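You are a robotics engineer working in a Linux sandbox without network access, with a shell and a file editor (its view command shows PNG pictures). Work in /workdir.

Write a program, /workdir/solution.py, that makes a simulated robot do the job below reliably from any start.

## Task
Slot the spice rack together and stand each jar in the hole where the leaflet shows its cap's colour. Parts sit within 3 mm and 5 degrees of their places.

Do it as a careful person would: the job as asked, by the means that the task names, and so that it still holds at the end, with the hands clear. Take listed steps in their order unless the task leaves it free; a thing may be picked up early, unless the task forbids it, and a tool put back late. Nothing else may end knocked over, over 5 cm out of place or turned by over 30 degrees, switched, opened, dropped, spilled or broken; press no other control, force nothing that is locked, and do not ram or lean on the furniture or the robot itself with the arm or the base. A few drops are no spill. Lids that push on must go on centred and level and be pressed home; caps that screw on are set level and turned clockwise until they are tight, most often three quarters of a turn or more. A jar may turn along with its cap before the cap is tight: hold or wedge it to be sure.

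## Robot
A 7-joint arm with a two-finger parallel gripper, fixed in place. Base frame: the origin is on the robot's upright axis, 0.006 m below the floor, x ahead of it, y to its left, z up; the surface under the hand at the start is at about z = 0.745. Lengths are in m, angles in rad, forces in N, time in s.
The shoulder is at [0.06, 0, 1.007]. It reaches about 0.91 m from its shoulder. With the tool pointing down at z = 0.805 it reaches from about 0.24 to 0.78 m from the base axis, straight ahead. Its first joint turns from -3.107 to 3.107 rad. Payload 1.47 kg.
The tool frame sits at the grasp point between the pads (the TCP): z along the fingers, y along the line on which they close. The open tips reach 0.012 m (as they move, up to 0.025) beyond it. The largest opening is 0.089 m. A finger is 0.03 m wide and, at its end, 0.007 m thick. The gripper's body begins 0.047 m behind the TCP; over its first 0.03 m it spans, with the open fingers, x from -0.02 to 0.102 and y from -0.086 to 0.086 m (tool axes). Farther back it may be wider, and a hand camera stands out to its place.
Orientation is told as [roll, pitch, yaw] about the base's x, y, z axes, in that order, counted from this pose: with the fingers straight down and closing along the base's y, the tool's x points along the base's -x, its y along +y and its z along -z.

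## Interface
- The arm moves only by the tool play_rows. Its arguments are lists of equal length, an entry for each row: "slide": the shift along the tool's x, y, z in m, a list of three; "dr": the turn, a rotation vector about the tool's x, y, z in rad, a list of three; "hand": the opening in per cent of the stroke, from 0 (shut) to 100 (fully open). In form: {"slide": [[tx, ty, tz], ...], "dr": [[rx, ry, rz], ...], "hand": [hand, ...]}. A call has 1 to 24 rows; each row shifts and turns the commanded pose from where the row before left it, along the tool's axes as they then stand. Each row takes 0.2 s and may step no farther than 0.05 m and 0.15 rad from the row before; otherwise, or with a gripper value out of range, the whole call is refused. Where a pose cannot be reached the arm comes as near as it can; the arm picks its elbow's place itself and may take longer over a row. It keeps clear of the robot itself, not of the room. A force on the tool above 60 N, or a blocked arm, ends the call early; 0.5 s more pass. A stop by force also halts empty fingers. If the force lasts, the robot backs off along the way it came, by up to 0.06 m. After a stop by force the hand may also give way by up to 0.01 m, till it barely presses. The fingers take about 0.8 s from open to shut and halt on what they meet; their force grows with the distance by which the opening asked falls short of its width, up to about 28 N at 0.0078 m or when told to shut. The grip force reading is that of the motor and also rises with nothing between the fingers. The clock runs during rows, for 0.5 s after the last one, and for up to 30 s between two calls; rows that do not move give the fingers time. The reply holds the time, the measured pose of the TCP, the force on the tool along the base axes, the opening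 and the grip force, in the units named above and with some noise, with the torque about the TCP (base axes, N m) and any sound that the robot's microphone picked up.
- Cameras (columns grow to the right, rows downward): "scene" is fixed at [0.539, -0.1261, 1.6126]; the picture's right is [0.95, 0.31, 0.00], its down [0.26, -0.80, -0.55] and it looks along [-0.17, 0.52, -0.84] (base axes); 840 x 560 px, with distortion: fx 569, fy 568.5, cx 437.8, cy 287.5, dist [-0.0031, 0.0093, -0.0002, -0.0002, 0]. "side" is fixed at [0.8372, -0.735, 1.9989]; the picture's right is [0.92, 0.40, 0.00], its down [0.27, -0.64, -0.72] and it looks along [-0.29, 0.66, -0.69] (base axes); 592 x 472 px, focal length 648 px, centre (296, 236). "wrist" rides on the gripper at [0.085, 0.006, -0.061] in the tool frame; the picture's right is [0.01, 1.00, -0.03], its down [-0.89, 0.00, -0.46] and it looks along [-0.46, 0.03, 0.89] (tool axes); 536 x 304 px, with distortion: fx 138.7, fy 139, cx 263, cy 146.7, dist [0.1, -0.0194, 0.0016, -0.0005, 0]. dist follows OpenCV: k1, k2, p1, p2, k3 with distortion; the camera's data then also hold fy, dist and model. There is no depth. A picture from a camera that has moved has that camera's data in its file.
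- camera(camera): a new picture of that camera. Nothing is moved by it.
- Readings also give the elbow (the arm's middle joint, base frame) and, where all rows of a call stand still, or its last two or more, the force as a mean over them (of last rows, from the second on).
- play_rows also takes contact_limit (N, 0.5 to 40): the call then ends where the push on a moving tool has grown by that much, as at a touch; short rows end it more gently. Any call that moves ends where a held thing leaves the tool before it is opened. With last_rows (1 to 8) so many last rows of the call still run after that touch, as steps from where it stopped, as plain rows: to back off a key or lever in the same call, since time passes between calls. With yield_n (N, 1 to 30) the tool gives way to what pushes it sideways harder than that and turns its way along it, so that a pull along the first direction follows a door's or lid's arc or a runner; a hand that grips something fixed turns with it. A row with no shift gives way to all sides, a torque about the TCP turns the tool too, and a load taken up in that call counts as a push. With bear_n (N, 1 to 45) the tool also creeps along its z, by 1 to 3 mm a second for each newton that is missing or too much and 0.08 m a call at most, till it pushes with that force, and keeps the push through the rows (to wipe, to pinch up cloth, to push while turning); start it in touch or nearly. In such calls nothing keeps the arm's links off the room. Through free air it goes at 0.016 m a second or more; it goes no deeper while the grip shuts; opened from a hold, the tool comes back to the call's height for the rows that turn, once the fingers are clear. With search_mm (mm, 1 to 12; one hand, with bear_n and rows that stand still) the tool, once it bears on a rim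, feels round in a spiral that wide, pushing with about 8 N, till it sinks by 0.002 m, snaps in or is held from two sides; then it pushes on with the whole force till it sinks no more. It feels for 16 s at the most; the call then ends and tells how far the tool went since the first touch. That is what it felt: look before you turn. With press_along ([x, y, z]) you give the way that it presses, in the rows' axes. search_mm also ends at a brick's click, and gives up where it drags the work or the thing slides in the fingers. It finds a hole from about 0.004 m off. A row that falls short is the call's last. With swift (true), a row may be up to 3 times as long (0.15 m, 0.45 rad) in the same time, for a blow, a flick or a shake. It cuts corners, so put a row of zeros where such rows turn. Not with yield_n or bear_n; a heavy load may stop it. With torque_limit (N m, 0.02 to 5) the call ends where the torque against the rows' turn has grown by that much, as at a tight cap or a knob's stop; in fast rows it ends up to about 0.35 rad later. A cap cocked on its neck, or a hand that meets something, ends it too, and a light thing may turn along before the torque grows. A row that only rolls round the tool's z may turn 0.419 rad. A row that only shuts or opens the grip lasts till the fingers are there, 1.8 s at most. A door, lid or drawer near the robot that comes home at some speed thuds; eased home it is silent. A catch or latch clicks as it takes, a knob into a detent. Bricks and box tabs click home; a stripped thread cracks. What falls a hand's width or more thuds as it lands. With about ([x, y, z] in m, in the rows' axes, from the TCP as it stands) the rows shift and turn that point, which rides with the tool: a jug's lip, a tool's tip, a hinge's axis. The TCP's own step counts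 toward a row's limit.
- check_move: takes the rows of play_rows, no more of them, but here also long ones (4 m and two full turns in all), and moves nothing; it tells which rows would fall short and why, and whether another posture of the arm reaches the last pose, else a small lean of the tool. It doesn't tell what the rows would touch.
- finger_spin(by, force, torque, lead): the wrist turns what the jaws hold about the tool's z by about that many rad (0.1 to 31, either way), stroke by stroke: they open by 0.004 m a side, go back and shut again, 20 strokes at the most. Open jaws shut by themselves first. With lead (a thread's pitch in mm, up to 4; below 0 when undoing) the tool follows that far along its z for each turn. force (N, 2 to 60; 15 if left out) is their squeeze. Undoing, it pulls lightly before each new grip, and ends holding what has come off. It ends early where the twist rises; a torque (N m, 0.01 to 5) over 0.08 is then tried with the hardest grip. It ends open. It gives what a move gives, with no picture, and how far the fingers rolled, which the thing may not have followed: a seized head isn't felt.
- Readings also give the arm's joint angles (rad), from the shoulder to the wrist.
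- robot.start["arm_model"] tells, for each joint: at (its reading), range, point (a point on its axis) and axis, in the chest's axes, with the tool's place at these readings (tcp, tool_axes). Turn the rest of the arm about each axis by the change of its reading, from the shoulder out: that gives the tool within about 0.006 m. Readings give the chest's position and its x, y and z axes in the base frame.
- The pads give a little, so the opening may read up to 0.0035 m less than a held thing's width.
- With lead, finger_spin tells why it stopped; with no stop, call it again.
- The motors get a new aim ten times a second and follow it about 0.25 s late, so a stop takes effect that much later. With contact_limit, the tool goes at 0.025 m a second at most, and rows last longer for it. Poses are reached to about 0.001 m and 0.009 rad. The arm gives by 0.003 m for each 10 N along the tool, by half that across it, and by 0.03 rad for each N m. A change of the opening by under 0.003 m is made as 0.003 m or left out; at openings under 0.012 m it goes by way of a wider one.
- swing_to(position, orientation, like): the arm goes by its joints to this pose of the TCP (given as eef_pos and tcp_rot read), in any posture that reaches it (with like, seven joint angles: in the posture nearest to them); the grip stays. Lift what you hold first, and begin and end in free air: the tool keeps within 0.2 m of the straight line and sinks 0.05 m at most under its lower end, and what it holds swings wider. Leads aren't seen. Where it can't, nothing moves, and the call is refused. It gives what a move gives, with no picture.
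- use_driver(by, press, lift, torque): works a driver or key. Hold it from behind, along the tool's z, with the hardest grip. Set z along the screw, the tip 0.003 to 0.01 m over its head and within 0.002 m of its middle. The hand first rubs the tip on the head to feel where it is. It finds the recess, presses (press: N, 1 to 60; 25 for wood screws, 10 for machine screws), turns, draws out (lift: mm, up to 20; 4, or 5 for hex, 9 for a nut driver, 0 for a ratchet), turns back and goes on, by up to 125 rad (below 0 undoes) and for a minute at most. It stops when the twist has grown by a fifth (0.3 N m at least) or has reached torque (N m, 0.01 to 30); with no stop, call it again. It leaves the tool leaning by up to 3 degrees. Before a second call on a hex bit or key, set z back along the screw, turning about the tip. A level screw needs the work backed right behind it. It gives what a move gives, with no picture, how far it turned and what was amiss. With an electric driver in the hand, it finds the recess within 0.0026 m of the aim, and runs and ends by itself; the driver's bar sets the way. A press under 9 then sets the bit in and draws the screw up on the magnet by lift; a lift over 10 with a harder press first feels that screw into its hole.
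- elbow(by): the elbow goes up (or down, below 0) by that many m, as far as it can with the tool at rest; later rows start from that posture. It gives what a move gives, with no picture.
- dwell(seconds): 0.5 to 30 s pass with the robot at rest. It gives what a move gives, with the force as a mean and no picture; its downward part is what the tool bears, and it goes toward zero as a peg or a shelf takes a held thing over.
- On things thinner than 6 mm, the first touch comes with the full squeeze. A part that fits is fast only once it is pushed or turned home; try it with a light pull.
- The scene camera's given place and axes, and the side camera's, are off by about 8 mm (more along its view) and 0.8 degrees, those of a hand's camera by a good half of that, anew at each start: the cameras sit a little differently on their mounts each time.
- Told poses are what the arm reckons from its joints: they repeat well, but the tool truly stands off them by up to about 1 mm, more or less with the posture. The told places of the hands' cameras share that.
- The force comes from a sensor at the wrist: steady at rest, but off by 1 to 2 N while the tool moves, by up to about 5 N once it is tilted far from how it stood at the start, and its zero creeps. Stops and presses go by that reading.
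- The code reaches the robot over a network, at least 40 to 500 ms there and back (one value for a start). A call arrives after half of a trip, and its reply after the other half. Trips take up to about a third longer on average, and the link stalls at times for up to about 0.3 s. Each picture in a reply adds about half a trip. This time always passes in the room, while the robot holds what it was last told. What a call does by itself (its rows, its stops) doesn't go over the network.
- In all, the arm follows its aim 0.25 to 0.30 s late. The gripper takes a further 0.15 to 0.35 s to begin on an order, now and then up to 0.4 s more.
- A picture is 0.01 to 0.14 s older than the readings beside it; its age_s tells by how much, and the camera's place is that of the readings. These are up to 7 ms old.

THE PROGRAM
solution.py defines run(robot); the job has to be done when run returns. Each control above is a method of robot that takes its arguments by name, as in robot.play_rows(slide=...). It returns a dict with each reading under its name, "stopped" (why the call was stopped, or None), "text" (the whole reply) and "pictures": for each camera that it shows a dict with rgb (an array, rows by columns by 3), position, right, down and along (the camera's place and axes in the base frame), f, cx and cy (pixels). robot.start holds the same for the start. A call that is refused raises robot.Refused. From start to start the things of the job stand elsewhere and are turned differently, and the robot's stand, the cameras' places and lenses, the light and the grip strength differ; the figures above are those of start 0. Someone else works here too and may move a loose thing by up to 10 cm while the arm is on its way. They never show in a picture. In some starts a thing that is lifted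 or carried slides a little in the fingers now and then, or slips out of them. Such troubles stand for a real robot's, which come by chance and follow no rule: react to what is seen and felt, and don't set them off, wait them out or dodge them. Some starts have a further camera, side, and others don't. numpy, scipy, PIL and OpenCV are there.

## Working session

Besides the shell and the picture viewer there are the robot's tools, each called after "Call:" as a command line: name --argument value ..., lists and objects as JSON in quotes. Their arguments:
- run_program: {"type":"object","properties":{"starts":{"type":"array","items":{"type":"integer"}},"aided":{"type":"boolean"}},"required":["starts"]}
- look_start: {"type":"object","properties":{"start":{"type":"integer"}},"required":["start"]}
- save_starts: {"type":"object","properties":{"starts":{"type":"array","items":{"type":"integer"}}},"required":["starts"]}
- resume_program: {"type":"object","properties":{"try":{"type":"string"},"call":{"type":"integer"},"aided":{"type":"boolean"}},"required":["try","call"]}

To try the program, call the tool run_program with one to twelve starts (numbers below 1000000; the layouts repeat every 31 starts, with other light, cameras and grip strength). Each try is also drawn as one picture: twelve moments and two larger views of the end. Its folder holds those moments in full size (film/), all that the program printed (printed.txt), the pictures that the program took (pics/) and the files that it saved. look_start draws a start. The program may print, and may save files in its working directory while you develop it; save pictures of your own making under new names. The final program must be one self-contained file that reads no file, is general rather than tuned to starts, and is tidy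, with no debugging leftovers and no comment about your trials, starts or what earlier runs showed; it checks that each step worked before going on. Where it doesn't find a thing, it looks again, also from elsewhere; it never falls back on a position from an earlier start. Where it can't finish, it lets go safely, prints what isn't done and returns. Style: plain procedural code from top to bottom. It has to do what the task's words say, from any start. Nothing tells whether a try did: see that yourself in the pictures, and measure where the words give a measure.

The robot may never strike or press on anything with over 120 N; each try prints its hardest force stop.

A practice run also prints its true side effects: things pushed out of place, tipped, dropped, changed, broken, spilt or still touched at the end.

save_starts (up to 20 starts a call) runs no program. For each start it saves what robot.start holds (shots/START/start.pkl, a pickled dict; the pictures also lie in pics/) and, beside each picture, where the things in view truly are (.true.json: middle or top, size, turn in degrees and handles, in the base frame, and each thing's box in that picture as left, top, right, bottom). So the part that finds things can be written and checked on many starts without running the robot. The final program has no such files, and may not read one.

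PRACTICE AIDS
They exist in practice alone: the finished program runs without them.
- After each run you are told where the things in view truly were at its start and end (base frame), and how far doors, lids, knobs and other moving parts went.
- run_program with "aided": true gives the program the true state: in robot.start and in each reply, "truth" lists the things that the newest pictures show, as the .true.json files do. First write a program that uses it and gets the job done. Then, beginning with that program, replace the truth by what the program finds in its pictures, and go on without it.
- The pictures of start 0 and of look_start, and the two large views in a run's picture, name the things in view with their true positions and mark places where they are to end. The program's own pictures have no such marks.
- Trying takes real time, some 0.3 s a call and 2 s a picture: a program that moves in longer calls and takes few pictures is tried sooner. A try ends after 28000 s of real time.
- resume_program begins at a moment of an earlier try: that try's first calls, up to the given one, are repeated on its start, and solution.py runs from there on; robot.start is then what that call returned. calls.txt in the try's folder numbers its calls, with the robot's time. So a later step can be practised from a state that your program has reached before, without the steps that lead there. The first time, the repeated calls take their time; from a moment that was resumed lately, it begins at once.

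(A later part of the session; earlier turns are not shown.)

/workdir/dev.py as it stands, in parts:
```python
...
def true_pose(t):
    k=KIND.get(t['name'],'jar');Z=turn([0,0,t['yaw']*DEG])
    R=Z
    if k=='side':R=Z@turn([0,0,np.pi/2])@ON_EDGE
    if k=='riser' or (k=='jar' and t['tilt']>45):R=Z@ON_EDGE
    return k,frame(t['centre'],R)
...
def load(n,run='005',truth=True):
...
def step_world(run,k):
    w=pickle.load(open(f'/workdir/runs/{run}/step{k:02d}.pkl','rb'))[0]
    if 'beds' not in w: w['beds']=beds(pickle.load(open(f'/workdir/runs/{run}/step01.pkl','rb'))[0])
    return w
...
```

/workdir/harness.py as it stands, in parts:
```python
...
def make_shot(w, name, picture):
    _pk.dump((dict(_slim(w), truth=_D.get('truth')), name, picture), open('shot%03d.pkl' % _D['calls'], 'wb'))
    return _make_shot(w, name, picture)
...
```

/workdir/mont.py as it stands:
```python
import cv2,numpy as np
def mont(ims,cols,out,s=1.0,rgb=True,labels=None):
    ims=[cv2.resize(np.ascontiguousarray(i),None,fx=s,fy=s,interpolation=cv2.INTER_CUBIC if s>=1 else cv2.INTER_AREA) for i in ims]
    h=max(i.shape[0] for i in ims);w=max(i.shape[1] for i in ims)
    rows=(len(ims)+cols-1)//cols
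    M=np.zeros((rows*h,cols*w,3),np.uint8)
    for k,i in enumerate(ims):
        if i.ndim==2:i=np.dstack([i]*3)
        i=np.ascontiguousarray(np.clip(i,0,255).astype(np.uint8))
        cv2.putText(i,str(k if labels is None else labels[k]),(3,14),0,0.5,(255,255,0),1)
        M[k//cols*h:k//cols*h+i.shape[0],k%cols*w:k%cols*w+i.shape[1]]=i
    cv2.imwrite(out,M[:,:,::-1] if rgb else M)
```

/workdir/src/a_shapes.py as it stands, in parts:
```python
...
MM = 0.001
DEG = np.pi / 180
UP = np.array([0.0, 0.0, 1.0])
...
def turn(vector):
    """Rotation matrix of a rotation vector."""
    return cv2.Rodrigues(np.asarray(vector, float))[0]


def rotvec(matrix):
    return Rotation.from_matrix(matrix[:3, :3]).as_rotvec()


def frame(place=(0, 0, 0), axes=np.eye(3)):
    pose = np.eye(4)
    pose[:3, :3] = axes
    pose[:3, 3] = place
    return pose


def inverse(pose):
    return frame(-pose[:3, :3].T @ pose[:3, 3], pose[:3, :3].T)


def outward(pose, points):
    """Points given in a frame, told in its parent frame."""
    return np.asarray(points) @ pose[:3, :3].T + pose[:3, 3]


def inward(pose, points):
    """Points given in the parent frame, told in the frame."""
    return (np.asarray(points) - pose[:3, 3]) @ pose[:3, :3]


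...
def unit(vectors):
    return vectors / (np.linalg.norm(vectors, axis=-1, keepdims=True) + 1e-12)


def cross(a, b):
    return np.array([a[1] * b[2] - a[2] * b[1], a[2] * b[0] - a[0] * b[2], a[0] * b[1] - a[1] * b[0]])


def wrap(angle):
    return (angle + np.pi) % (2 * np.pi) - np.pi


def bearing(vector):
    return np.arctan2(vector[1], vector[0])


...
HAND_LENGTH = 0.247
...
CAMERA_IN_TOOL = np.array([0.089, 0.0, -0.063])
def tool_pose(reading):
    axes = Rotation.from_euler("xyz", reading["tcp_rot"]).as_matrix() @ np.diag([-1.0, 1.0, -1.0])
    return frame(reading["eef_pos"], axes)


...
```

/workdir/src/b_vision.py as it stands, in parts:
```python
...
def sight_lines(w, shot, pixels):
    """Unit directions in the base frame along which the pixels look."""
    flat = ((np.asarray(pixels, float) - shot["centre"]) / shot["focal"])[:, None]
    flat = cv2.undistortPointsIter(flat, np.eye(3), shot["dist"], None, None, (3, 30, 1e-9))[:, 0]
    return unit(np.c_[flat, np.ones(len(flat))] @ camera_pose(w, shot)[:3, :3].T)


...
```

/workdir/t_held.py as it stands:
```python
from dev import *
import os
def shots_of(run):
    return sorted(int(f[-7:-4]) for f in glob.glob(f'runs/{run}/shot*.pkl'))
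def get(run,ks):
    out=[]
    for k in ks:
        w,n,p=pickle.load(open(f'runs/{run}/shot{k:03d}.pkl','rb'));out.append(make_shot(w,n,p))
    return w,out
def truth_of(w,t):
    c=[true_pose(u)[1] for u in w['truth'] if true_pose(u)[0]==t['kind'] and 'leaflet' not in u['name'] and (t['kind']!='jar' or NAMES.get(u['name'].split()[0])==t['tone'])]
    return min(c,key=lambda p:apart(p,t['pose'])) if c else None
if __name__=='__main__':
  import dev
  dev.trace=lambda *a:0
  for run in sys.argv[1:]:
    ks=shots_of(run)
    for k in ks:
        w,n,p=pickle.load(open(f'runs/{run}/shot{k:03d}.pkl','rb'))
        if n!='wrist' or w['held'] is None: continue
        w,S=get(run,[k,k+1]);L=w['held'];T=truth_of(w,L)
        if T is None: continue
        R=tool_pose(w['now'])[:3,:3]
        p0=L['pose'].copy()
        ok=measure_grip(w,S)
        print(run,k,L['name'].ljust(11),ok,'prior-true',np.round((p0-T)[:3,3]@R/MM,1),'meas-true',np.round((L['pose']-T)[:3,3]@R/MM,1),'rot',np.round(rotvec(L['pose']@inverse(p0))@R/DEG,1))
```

View /workdir/v/a.png

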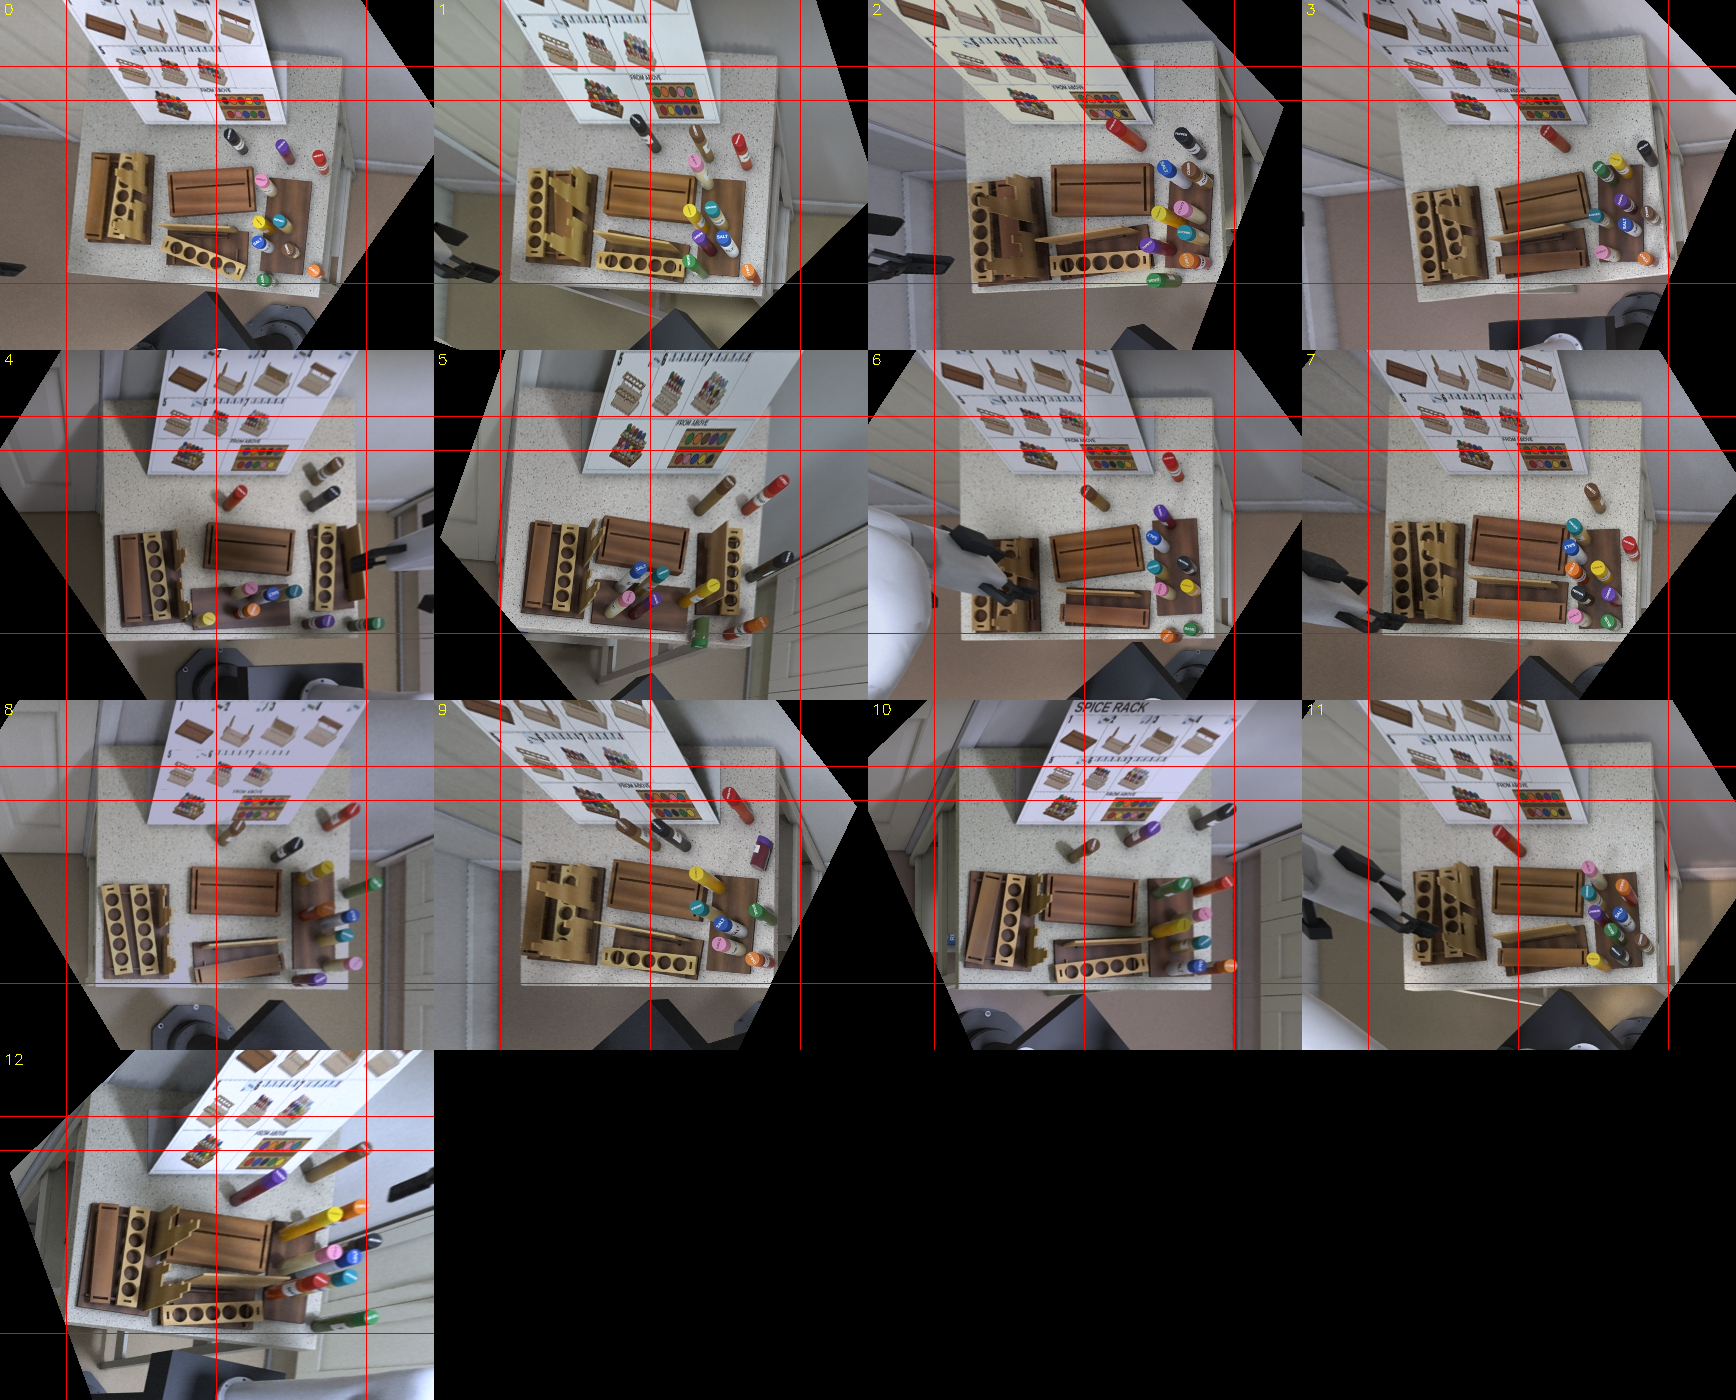

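```bash
cd /workdir && cat > t_x.py <<'E'
from dev import *
from scipy.optimize import least_squares
# table frame: origin back-left corner (in leaflet frame x,y,yaw)
TB={5:(-336,150,0),9:(-360,159,0),7:(-372,156,0),3:(-378,150,2),6:(-395,180,-4),0:(-370,205,-5.5),1:(-370,180,-4),10:(-380,160,0),11:(-380,160,0),8:(-385,160,-1),14:(-350,160,1.5),4:(-375,120,6.5),15:(-375,200,-6)}
corner={5:(88,147),9:(112,111),7:(43,108),3:(50,46),6:(97,95)}
line={0:[(270,0),(500,215)],1:[(258,0),(500,187)],10:[(243,25),(500,218)],11:[(356,30),(398,398)],8:[(255,0),(500,222)],14:[(232,8),(500,158)],4:[(242,0),(500,122)],9:[(112,111),(290,0)],7:[(43,108),(262,5)]}
R={}
for n in TB:
    run=glob.glob(f'runs/01[23]_start{n}')[0]; w=step_world(run[5:],1)
    st=pickle.load(open(f'shots/{n}/start.pkl','rb'))
    w['now']=st;w['mount']['side']=np.eye(4)
    L=w['leaflet']['pose'];Lf=frame(np.r_[L[:2,3],w['table']],turn(bearing(L[:,0])*UP))
    T=Lf@frame([TB[n][0]*MM,TB[n][1]*MM,0],turn(TB[n][2]*DEG*UP))
    s=make_shot(w,'side',st['pictures']['side'])
    R[n]=(inward(T,s['told'][:3,3]),lambda p,s=s,w=w,T=T:sight_lines(w,s,np.array([p])*592/500)[0]@T[:3,:3],T)
def res(p):
    r=[]
    for n,c in corner.items(): r+=list(np.cross(p-R[n][0],R[n][1](c)))
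    for n,ps in line.items():
        for c in ps: r.append((p-R[n][0])@unit(np.cross([1,0,0],R[n][1](c))))
    return np.array(r)
o=least_squares(res,[0,-0.3,0.5],loss='soft_l1',f_scale=0.02);print(o.x,np.round(o.fun/MM))
from t_held import *
for n,ks in [(15,None),(7,None)]:
    run=f'013_start{n}'
    for k in shots_of(run):
        if n==15 and k>222 or n==7 and 255<k<300:
            w=pickle.load(open(f'runs/{run}/shot{k:03d}.pkl','rb'))[0];t=tool_pose(w['now'])
            print(n,k,np.round(inward(R[n][2],t[:3,3])/MM),np.round(inward(R[n][2],outward(t,-HAND_LENGTH*UP))/MM))
w=step_world('013_start7',10);t=tool_pose(w['now']);print(np.round(inward(R[7][2],t[:3,3])/MM),np.round(inward(R[7][2],outward(t,[-HAND_LENGTH*UP,CAMERA_IN_TOOL]))/MM))
E
python3 t_x.py; tail -5 runs/013_start15/printed.txt
```

```text
[ 0.063 -0.3    0.553] [ 20.  12.  19.  13. -11.   1. -12.  -7. -13.   6.  -6.  -1.   3.   1.   7. -11.  -9. -30. 105.  47.  16.  -3.  -8.   7.  -4.  50. -38. -57.  -2. -16.  65.  13.  75.]
15 224 [ 679. -215.  145.] [ 667. -298.  377.]
15 225 [ 679. -215.  145.] [ 667. -298.  377.]
15 227 [ 680. -214.   93.] [ 668. -297.  325.]
15 228 [ 680. -214.   93.] [ 668. -297.  325.]
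7 258 [ 502. -638.  338.] [ 501. -638.  585.]
7 262 [ 554. -631.  337.] [ 553. -633.  584.]
7 265 [ 554. -632.  338.] [ 553. -632.  585.]
7 268 [ 432. -329.  283.] [ 451. -413.  514.]
7 269 [ 432. -329.  283.] [ 451. -413.  514.]
7 272 [ 503. -639.  336.] [ 502. -641.  583.]
7 275 [ 555. -632.  336.] [ 555. -635.  583.]
7 278 [ 554. -631.  336.] [ 554. -633.  583.]
7 281 [ 436. -324.  283.] [ 519. -320.  516.]
7 282 [ 436. -324.  283.] [ 519. -320.  516.]
7 285 [ 504. -638.  338.] [ 504. -638.  585.]
7 288 [ 557. -631.  338.] [ 557. -632.  585.]
7 291 [ 556. -632.  337.] [ 556. -634.  584.]
7 295 [ 432. -332.  284.] [ 465. -472.  485.]
7 296 [ 432. -332.  284.] [ 465. -472.  485.]
[ 657. -329.  315.] [[ 656. -330.  562.]
 [ 745. -319.  378.]]
Trying again: the arm did not get where it was sent (stopped in row 2: the arm was blocked; the commanded pose is now the measured one).
Trying again: the arm did not get where it was sent (stopped in row 5: the arm was blocked (hand on something outside); the commanded pose is now the measured one).
Trying again: the arm did not get where it was sent (stopped in row 2: the arm was blocked (hand on something outside); the commanded pose is now the measured one).
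Trying again: the arm did not get where it was sent (stopped in row 2: the arm was blocked; the commanded pose is now the measured one).
Not done: brown jar, pink jar, teal jar, red jar, blue jar, black jar, green jar, yellow jar.
```

```bash
cd /workdir && sed -n '/STEP 10/,$p' runs/013_start7/trace.txt | grep "STEP\|SETBACK\|STOP\|plan" | grep -v "blocked" | cut -c1-150 | head -50; echo; sed -n '/STEP 9/,/STEP 10/p' runs/013_start4/trace.txt | grep -v "refit.* jar [12]" | cut -c1-150 | head -50
```

```text
[355] STEP 10 pink jar real 1009 cpu 102 sim 769 [0.557, 0.677, 0.346, 0.855, -0.22, 1.63, 1.419]
[355] plan pink jar direct rank 0 gap 12.0 there 11.9 slack 0.02 take [ 0.71  0.38  0.82 -0.11  0.    0.  ] leave [ 1.08  0.55  0.89 -0.61  0.    0.  
[373] STEP 11 teal jar real 1046 cpu 105 sim 797 [0.565, 0.307, 0.588, 1.747, -0.192, 1.136, 0.738]
[373] plan teal jar direct rank 0 gap 12.0 there 11.5 slack 0.02 take [ 0.77  0.43  0.82 -0.05 -0.    0.  ] leave [ 1.    0.55  0.89 -1.58  0.    0.  
[391] STEP 12 red jar real 1087 cpu 111 sim 826 [0.538, 0.297, 0.527, 1.742, -0.168, 1.148, 1.698]
[391] plan red jar direct rank 3 gap 12.0 there 12.0 slack 0.02 take [ 0.75  0.72  0.83 -0.04 -0.   -0.35] leave [ 1.35  0.5   0.84 -0.01  0.   -0.35]
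[422] plan red jar direct rank 0 gap 12.0 there 6.7 slack 0.02 take [ 1.67  0.57  0.82 -0.37  0.    0.02] leave [ 1.35  0.51  0.83  0.16  0.   -0.  ]
[440] STEP 13 blue jar real 1199 cpu 126 sim 928 [0.934, 0.246, 0.447, 1.946, -0.124, 1.011, -0.07]
[440] plan blue jar direct rank 3 gap 12.0 there 4.3 slack 0.02 take [ 0.78  0.51  0.83 -0.09  0.   -0.35] leave [ 1.26  0.49  0.84  0.95 -0.   -0.35]
[458] STEP 14 black jar real 1238 cpu 130 sim 958 [0.855, 0.044, 0.307, 2.213, 0.408, 0.761, -1.33]
[458] plan black jar direct rank 0 gap 12.0 there 9.1 slack 0.02 take [ 0.59  0.46  0.82 -0.11 -0.    0.  ] leave [ 1.18  0.49  0.83  1.38 -0.   -0.  
[476] STEP 15 green jar real 1280 cpu 134 sim 990 [0.819, 0.134, 0.372, 2.086, -0.047, 0.929, -1.346]
[476] plan green jar direct rank 3 gap 11.8 there 4.5 slack 0.02 take [ 0.4   0.29  0.83 -1.09 -0.   -0.35] leave [ 1.1   0.48  0.84 -1.51  0.   -0.35
[497] STEP 16 yellow jar real 1322 cpu 139 sim 1027 [0.468, 0.159, 0.813, 2.082, -0.536, 1.058, 1.979]
[497] plan yellow jar direct rank 3 gap 12.0 there 4.8 slack 0.02 take [ 0.53  0.4   0.83 -0.28 -0.   -0.35] leave [ 0.99  0.47  0.84  1.22 -0.   -0.3
[531] STEP 17 brown jar real 1404 cpu 157 sim 1102 [0.913, 0.211, 0.422, 1.798, -0.094, 1.15, -1.201]
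[531] plan brown jar None
[531] SETBACK there is no way to take hold of the brown jar
[545] plan brown jar None
[545] SETBACK there is no way to take hold of the brown jar
[560] plan brown jar STOP rank 11 gap 8.8 there 11.8 slack 0.02 take [ 1.18  0.66  0.77 -1.63 -0.17  0.  ] leave [1.66 0.57 0.78 0.71 0.01 0.01]
[577] plan brown jar STOP rank 9 gap 8.7 there 11.6 slack 0.02 take [ 1.64  0.56  0.78 -2.41 -0.01  0.43] leave [ 1.69  0.57  0.81 -1.23 -0.02 -1.13]
[594] plan brown jar direct rank 1 gap 12.0 there 11.5 slack 0.02 take [ 1.66  0.58  0.84 -0.16  0.    0.01] leave [ 1.16  0.55  0.9   1.4  -0.   -0. 

[219] STEP 9 brown jar real 772 cpu 77 sim 497 [0.091, 0.08, 0.089, 2.005, -0.023, 1.058, 1.606]
[219] plan brown jar direct rank 0 gap 12.0 there 11.6 slack 0.02 take [-0.65  0.48  0.81 -0.42  0.   -0.  ] leave [ 0.08  0.49  0.88 -1.5  -0.    0. 
[222] gone? teal jar 0.0 66
[222] SETBACK the teal jar is not where it was
[233] refit foot 1.6 [511, 1353, 941, 30, 224, 34, 404] [ 0.  -0.3  0.1] [-0.   0.   0.1]
[233] plan brown jar direct rank 1 gap 12.0 there 11.6 slack 0.02 take [-0.64  0.48  0.82  0.11  0.   -0.  ] leave [ 0.08  0.49  0.89 -1.49 -0.    0. 
[236] refit brown jar 0.02 [77] [-0.   0.6  0. ] [0. 0. 0.]
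[236] SETBACK the brown jar is not where it was
[247] refit foot 1.58 [508, 1346, 941, 30, 224, 32, 405] [-0.  -0.   0.1] [-0.  0. -0.]
[247] plan brown jar direct rank 2 gap 12.0 there 11.5 slack 0.02 take [-0.64  0.48  0.83  0.11  0.   -0.  ] leave [ 0.08  0.49  0.9  -1.49 -0.    0. 
[250] refit brown jar 0.03 [77] [0.3 0.5 0. ] [0. 0. 0.]
[250] SETBACK the brown jar is not where it was
[260] elbow [0.103, 0.079, -0.62, 1.958, 0.047, 1.115, -1.391]
[261]   now [0.103, 0.079, -0.62, 1.958, 0.047, 1.115, -1.391]
[262] refit foot 1.6 [509, 1344, 936, 31, 233, 32, 406] [ 0.1 -0.1  0.1] [-0.  0.  0.]
[262] plan brown jar direct rank 3 gap 11.9 there 10.7 slack 0.02 take [-0.64  0.48  0.82 -0.6   0.   -0.35] leave [ 0.07  0.49  0.89  1.66  0.   -0.3
[270] gripped 0.036 0.0351 [0.0, -0.9, 2.0] [0.13, -0.03, 0.0]
[273] elbow [0.628, 0.183, -0.75, 1.941, 0.496, 1.213, -2.061]
[274]   now [0.628, 0.183, -0.75, 1.941, 0.496, 1.215, -2.061]
[276] refit foot 1.58 [194, 702, 466, 16, 74, 76, 185] [-0.5  0.2 -0. ] [-0.   0.  -0.1]
[278] peck True [[0.1, 0.9, 22.1], [0.1, -1.9, 19.5]] [0.7, 0.7, -1.0] [-0.03, 0.09, 0.01]
[279] down [ 0.5  0.4 -0.4] [0.4, 0.2, -0.4] [0.01, 0.07, 0.0]
[283] refit foot 1.61 [195, 692, 580, 16, 80, 78, 180] [-0.2  0.1 -0. ] [-0.  0.  0.]
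[283] sits brown jar [ 0.   0.2 -1.3] [-0.4  1.   0. ]
[283] STEP 10 black jar real 907 cpu 89 sim 647 [0.604, 0.161, -0.716, 1.923, 0.457, 1.229, -2.025]
```

```bash
cd /workdir && sed -n '1,/SETBACK the shelf does not go in/p' runs/013_start0/trace.txt | grep -v "match\|refit.* jar" | cut -c1-170 | awk 'NR<100 || /SETBACK|True|refit/' | head -130
```

```text
[2] spot foot [np.float64(0.8915418751274211)]
[14] elbow [1.415, 0.389, -0.665, 1.693, 0.346, 1.211, 0.866]
[15]   now [1.176, 0.339, -0.374, 1.7, 0.225, 1.185, 0.946]
[20] spot foot [np.float64(0.893521124624076)]
[20] spot foot [np.float64(0.8659936154024185)]
[20] spot foot [np.float64(0.8458535421454373)]
[20] spot foot [np.float64(0.8243842090066131)]
[20] spot foot [np.float64(0.7581486524016)]
[20] spot foot [np.float64(0.6940559658124935)]
[20] spot foot [np.float64(0.8850862051675361)]
[20] spot foot [np.float64(0.8430435960926769)]
[20] spot foot [np.float64(0.8664207583530942)]
[20] cal agree [0.09, np.float64(0.8777378924662681)]
[28] survey ['black', 'orange', 'brown', 'yellow', 'teal', 'red', 'pink', 'blue', 'green', 'purple'] [] 0.0009235318020698408
[28] STEP 1 side real 304 cpu 64 sim 76 [1.641, 0.051, -0.122, 1.993, 0.005, 0.846, 0.016]
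[28] plan side direct rank 0 gap 10.4 there 12.0 slack 0.02 take [1.29 0.59 0.84 2.72 0.   0.  ] leave [ 0.76  0.57  0.83  0.23 -0.   -0.  ]
[32] refit side 2.51 [222] [ 0.7 -0.   0.2] [ 0.  -0.1  0. ]
[36] gripped 0.0055 0.0055 [-0.2, -0.1, -0.1] [0.02, -0.03, 0.01]
[41] refit side 2.51 [177] [-0.7  1.3  0.5] [-0.2 -0.1 -0. ]
[41] refit foot 1.51 [1010] [0.4 0.  0. ] [0. 0. 0.]
[43] peck True [[0.3, -0.2, 5.3], [0.2, 0.2, 14.1]] [-0.1, -0.2, -0.3] [0.02, -0.05, 0.01]
[45] peck True [[0.0, 0.6, 3.1], [-0.0, 0.6, 5.7]] [-0.4, -0.1, -0.2] [0.03, -0.05, 0.01]
[46] down [1.  1.1 2. ] [-0.3, -0.1, -0.1] [0.03, -0.03, 0.01]
[51] elbow [1.375, 0.25, -0.639, 1.913, 0.187, 0.939, -0.115]
[52]   now [1.375, 0.25, -0.639, 1.913, 0.187, 0.939, -0.115]
[54] refit foot 1.49 [1353] [-0.7  0.1 -0. ] [0.  0.  0.1]
[54] refit side 2.54 [267] [-0.4 -2.1 -0.6] [0.6 0.1 0.5]
[54] sits side [ 0.4  0.7 -0. ] [-0.1  0.5 -0.1]
[54] refit side 2.52 [267] [ 0.2 -0.   0.3] [ 0.5 -0.  -0. ]
[54] STEP 2 side real 374 cpu 65 sim 149 [1.375, 0.25, -0.639, 1.913, 0.187, 0.939, -0.115]
[54] plan side direct rank 0 gap 10.5 there 12.0 slack 0.02 take [ 1.41  0.47  0.84  2.6  -0.    0.  ] leave [ 1.16  0.56  0.83 -0.17  0.   -0.  ]
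[58] refit side 2.54 [219] [ 0.9 -0.   0.1] [ 0.  -0.3  0. ]
[62] gripped 0.0055 0.0055 [-0.3, -0.2, 0.2] [0.01, -0.04, 0.01]
[67] refit side 2.56 [178] [-1.6  1.3  0.1] [ 0.2 -0.   0.4]
[67] refit foot 1.71 [850, 214] [0.1 0.1 0. ] [-0.  0.  0.]
[69] peck True [[-0.0, -1.3, 5.0], [0.2, -0.8, 14.6]] [-0.1, 0.1, 0.2] [-0.01, -0.02, 0.01]
[71] peck True [[-0.2, -0.9, 2.6], [-0.0, -0.9, 5.7]] [-0.2, -0.1, -0.2] [0.03, -0.04, 0.01]
[72] down [0.8 1.9 2.7] [-0.6, -0.1, 0.1] [0.03, -0.05, -0.01]
[79] refit foot 1.71 [1069, 267] [-0.1  0.2 -0. ] [0.  0.  0.1]
[79] refit side 1.9 [297] [-1.3  0.7  0.1] [0.1 0.3 0.6]
[79] sits side [-0.2  0.8  3.4] [-0.1  0.2  0.2]
[84] refit foot 1.67 [1589, 342] [ 0.1 -0.1 -0. ] [ 0. -0. -0.]
[84] refit side 2.07 [478] [-0.1 -1.4 -0.2] [-0.1 -0.1  0.2]
[84] sits side [-0.4  0.8  2. ] [0.  0.1 0.2]
[84] refit side 2.22 [479] [ 0.4  0.  -0.2] [0.  0.1 0. ]
[84] refit side 2.55 [342] [0.1 0.  0.4] [ 0.5 -0.  -0. ]
[84] STEP 3 riser real 436 cpu 67 sim 203 [1.321, 0.232, -0.133, 1.831, 0.037, 1.08, -1.395]
[84] plan riser direct rank 0 gap 11.6 there 10.4 slack 0.02 take [ 1.08  0.42  0.81  1.36  0.   -0.  ] leave [ 1.    0.54  0.8   1.56 -0.   -0.  ]
[87] refit riser 2.2 [221] [-0.2 -0.   0.4] [-0.  -0.1  0. ]
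[91] gripped 0.0055 0.0055 [-0.7, -0.1, 0.6] [0.04, 0.0, 0.03]
[95] refit riser 2.11 [225] [-0.1 -0.7  0.3] [-0.1 -0.1  0.5]
[95] refit foot 1.81 [576, 148, 123] [-0.   0.6  0. ] [ 0.  0. -0.]
[97] peck True [[0.5, 0.3, 5.9], [0.3, 0.1, 14.6]] [-0.2, 0.1, -0.4] [0.03, -0.04, -0.01]
[99] peck True [[0.1, 0.4, 3.0], [0.0, 0.6, 5.7]] [-0.6, -0.2, -0.4] [0.02, -0.07, 0.01]
[100] down [-0.2  0.5  1.3] [-0.5, -0.1, -0.2] [0.01, -0.06, 0.0]
[107] refit foot 1.95 [573, 272, 265] [-0.3  0.3 -0. ] [0.  0.  0.1]
[107] refit riser 1.97 [403] [ 0.2 -1.3 -0.2] [-0.2  0.1  0.6]
[107] sits riser [-0.4 -0.2  0. ] [0.2 0.2 0. ]
[107] refit side 2.07 [272] [ 0.2  0.  -0.2] [0.2 0.  0. ]
[107] refit side 2.52 [264] [0.1 0.  0.2] [ 0.6  0.  -0. ]
[107] STEP 4 shelf real 480 cpu 69 sim 239 [1.271, 0.232, -0.524, 1.913, 0.147, 0.934, -0.086]
[107] plan shelf None
[107] SETBACK there is no way to take hold of the shelf
[118] refit foot 1.99 [938, 632, 462, 477] [-0.5  0.1 -0.1] [ 0. -0. -0.]
[118] refit holder 1.79 [1616] [ 0.  -0.5 -0.3] [ 0.  0. -0.]
[118] refit holder 0.35 [112] [0.2 0.3 2.1] [ 0.  -0.  -0.5]
[118] refit shelf 1.86 [723] [ 0.1 -0.2 -0. ] [-0.   0.  -0.1]
[119] elbow [1.045, -0.023, -0.618, 2.012, -0.028, 0.895, 0.037]
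[120]   now [1.045, -0.023, -0.618, 2.011, -0.028, 0.895, 0.035]
[127] refit foot 1.98 [1586, 1018, 780, 872] [-0.1  0.1 -0.1] [ 0. -0. -0.]
[127] refit holder 1.83 [2567] [-0.1  0.3  0.4] [ 0.  0. -0.]
[127] refit shelf 2.02 [1384] [-0.1 -0.3  0.1] [ 0.  -0.   0.1]
[136] elbow [0.845, -0.171, -0.625, 2.258, -0.154, 0.777, 0.133]
[137]   now [0.845, -0.171, -0.625, 2.257, -0.154, 0.777, 0.133]
[140] refit foot 1.9 [2645, 1420, 1105, 1314] [-0.  -0.  -0.1] [ 0. -0.  0.]
[140] refit holder 1.87 [3419] [-0.1  0.2  0.4] [0. 0. 0.]
[140] refit shelf 2.02 [2213] [0.  0.1 0.2] [ 0.  -0.   0.1]
[140] plan shelf direct rank 0 gap 8.4 there 4.0 slack 0.02 take [ 1.39  0.6   0.78 -0.63 -0.    0.  ] leave [ 0.92  0.56  0.82 -1.49  0.   -0.  ]
[143] refit shelf 1.88 [487] [-0.   0.7  0. ] [-0.  0. -0.]
[147] gripped 0.0495 0.0499 [-0.3, -0.2, 0.2] [0.04, -0.07, 0.02]
[151] refit shelf 1.45 [377] [ 0.1 -0.  -0.5] [ 0.  0. -0.]
[151] refit foot 1.97 [304, 136, 94, 173] [ 0.3 -0.  -0. ] [ 0. -0. -0.]
[153] peck False [[1.5, 0.6, 41.9], [1.7, 0.2, 49.9]] [-0.4, -0.2, -0.3] [0.03, -0.07, 0.01]
[155] peck False [[1.0, 0.3, 38.7], [1.2, -0.2, 46.7]] [-0.4, -0.2, -0.1] [0.02, -0.07, 0.01]
[157] peck False [[1.7, -0.2, 39.3], [1.8, -0.5, 46.8]] [-0.3, -0.2, 0.6] [0.04, -0.04, 0.03]
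[159] peck False [[1.5, 1.0, 39.3], [1.7, 0.7, 46.8]] [-0.4, -0.5, 0.7] [0.02, -0.08, 0.02]
[161] peck True [[0.8, -0.2, 37.4], [0.9, -0.2, 44.9]] [-0.3, -0.1, 0.0] [0.02, -0.07, 0.0]
[163] peck True [[0.2, -0.5, 34.3], [0.2, -0.5, 36.4]] [-0.3, -0.3, 0.0] [0.05, -0.06, -0.01]
[165] peck False [[0.3, 0.1, 25.2], [0.4, 0.1, 33.2]] [-0.4, -0.3, 0.7] [0.03, -0.1, 0.03]
[167] peck False [[-0.9, 0.5, 25.0], [-0.7, 0.5, 33.4]] [-0.2, -0.4, 0.5] [0.06, -0.09, 0.01]
[169] peck False [[0.1, 0.3, 25.2], [0.3, 0.3, 33.6]] [-0.5, -0.4, 0.5] [0.05, -0.09, -0.01]
[171] peck False [[-0.0, 1.1, 25.3], [0.1, 1.1, 33.7]] [-0.4, -0.5, 0.7] [0.04, -0.05, 0.01]
[173] peck False [[-0.3, 0.2, 25.1], [-0.1, 0.2, 33.5]] [-0.4, -0.6, 0.7] [0.05, -0.06, 0.02]
[175] peck False [[0.9, 0.5, 25.0], [1.1, 0.5, 33.4]] [-0.5, -0.2, 0.3] [0.03, -0.11, 0.02]
[177] peck False [[-0.8, 1.2, 25.1], [-0.6, 1.2, 33.5]] [-0.2, -0.2, 0.4] [0.05, -0.03, 0.01]
[179] peck False [[-0.1, -0.7, 25.1], [0.1, -0.7, 33.5]] [-0.4, -0.1, 0.5] [-0.02, -0.1, -0.02]
[181] peck False [[0.3, 1.1, 25.1], [0.5, 1.1, 33.5]] [-0.3, -0.1, 0.4] [0.0, -0.1, 0.03]
[183] peck False [[-1.2, 0.5, 25.2], [-1.0, 0.5, 33.3]] [-0.3, -0.2, 0.5] [0.04, -0.07, 0.02]
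[185] peck False [[1.2, -0.1, 25.0], [1.4, -0.1, 33.1]] [-0.3, -0.4, 0.6] [0.07, -0.04, 0.0]
[202] refit shelf 1.32 [390] [-0.1 -0.3  0.2] [ 0.  -1.7  0.2]
[202] refit shelf 1.43 [390] [-0.1 -0.2 -0.4] [-0.  -2.   0.1]
[202] refit foot 2.03 [352, 136, 108, 170] [-0.  -1.1 -0. ] [0.  0.  0.1]
[204] peck True [[0.9, 0.1, 37.9], [1.0, 0.3, 45.3]] [-0.5, -0.2, 0.0] [0.01, -0.09, 0.02]
[206] peck True [[-0.2, 0.2, 34.5], [-0.2, 0.4, 36.5]] [-0.4, -0.3, -0.1] [0.03, -0.06, 0.01]
[245] refit shelf 1.57 [389] [ 0.2 -0.1 -0.9] [ 0.  -2.1  0.1]
[245] refit foot 2.02 [310, 136, 98, 168] [-0.1  0.9 -0. ] [0.  0.  0.1]
[247] peck True [[0.5, -0.0, 37.2], [0.7, 0.2, 46.2]] [-0.4, -0.3, 0.0] [0.01, -0.07, 0.01]
[249] peck True [[0.2, -0.1, 34.5], [0.2, 0.0, 37.4]] [-0.4, -0.1, -0.1] [-0.01, -0.08, 0.02]
[285] SETBACK the shelf does not go in
```

```bash
cd /workdir && cat > t_x.py <<'E'
from t_held import *
run='013_start0'
ks=shots_of(run);print(ks[:110])
for k in [k for k in ks if 60<k<310]:
    w,n,p=pickle.load(open(f'runs/{run}/shot{k:03d}.pkl','rb'))
    if n!='scene':continue
    T=w['truth'];F=true_pose(T[0])[1]
    s='%d foot err %s %.1f|'%(k,np.round(inward(F,w['foot']['pose'][:3,3])/MM,1),rotvec(inverse(F)@w['foot']['pose'])[2]/DEG)
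    for t in T:
        if t['name'] in('stepped side','step shelf'):
            s+=' %s %s y%.1f t%.1f'%(t['name'][-5:],np.round(inward(F,t['centre'])/MM,1),wrap((t['yaw']-T[0]['yaw'])*DEG)/DEG,t['tilt'])
    print(s)
print([ (t['name'],t['size']) for t in T[:7]])
E
python3 t_x.py
```

```text
[0, 0, 2, 3, 4, 5, 5, 7, 9, 11, 13, 16, 18, 20, 22, 24, 26, 28, 31, 32, 34, 35, 40, 41, 47, 48, 50, 53, 54, 57, 58, 60, 61, 66, 67, 76, 78, 79, 81, 84, 86, 87, 89, 90, 90, 91, 94, 95, 104, 106, 107, 110, 112, 114, 116, 118, 121, 123, 125, 127, 129, 131, 133, 133, 134, 135, 138, 140, 141, 142, 143, 143, 145, 145, 146, 148, 150, 150, 151, 152, 154, 155, 157, 160, 162, 163, 166, 168, 171, 174, 177, 180, 182, 184, 186, 188, 190, 192, 194, 196, 198, 200, 201, 201, 202, 203, 204, 208, 209, 244]
61 foot err [-0.  -0.6 -0.6] -0.1|  side [-207.3  -73.8   48. ] y173.0 t0.0  side [112.6  -0.8  46. ] y0.0 t0.0 shelf [-330.8    8.1    9. ] y-100.0 t0.0
67 foot err [-0.  -0.6 -0.6] -0.1|  side [-111.8   -2.3   87. ] y0.0 t0.0  side [112.6  -0.8  46. ] y0.0 t0.0 shelf [-330.8    8.1    9. ] y-100.0 t0.0
79 foot err [ 0.1 -0.4 -0.6] -0.1|  side [-112.6    0.8   46. ] y0.0 t0.0  side [112.1   0.   46. ] y0.0 t0.0 shelf [-330.8    8.1    9. ] y-100.0 t0.0
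87 foot err [ 0.1 -0.3 -0.7] 0.0|  side [-112.6    0.8   46. ] y0.0 t0.0  side [112.1   0.   46. ] y0.0 t0.0 shelf [-330.8    8.1    9. ] y-100.0 t0.0
90 foot err [ 0.1 -0.3 -0.7] 0.0|  side [-112.6    0.8   46. ] y0.0 t0.0  side [112.1   0.   46. ] y0.0 t0.0 shelf [-330.8    8.1    9. ] y-100.0 t0.0
90 foot err [ 0.1 -0.3 -0.7] 0.0|  side [-112.6    0.8   46. ] y0.0 t0.0  side [112.1   0.   46. ] y0.0 t0.0 shelf [-330.8    8.1    9. ] y-100.0 t0.0Traceback (most recent call last):
  File "/workdir/t_x.py", line 5, in <module>
    w,n,p=pickle.load(open(f'runs/{run}/shot{k:03d}.pkl','rb'))
                      ~~~~^^^^^^^^^^^^^^^^^^^^^^^^^^^^^^^^^^^^
FileNotFoundError: [Errno 2] No such file or directory: 'runs/013_start0/shot091.pkl'
```

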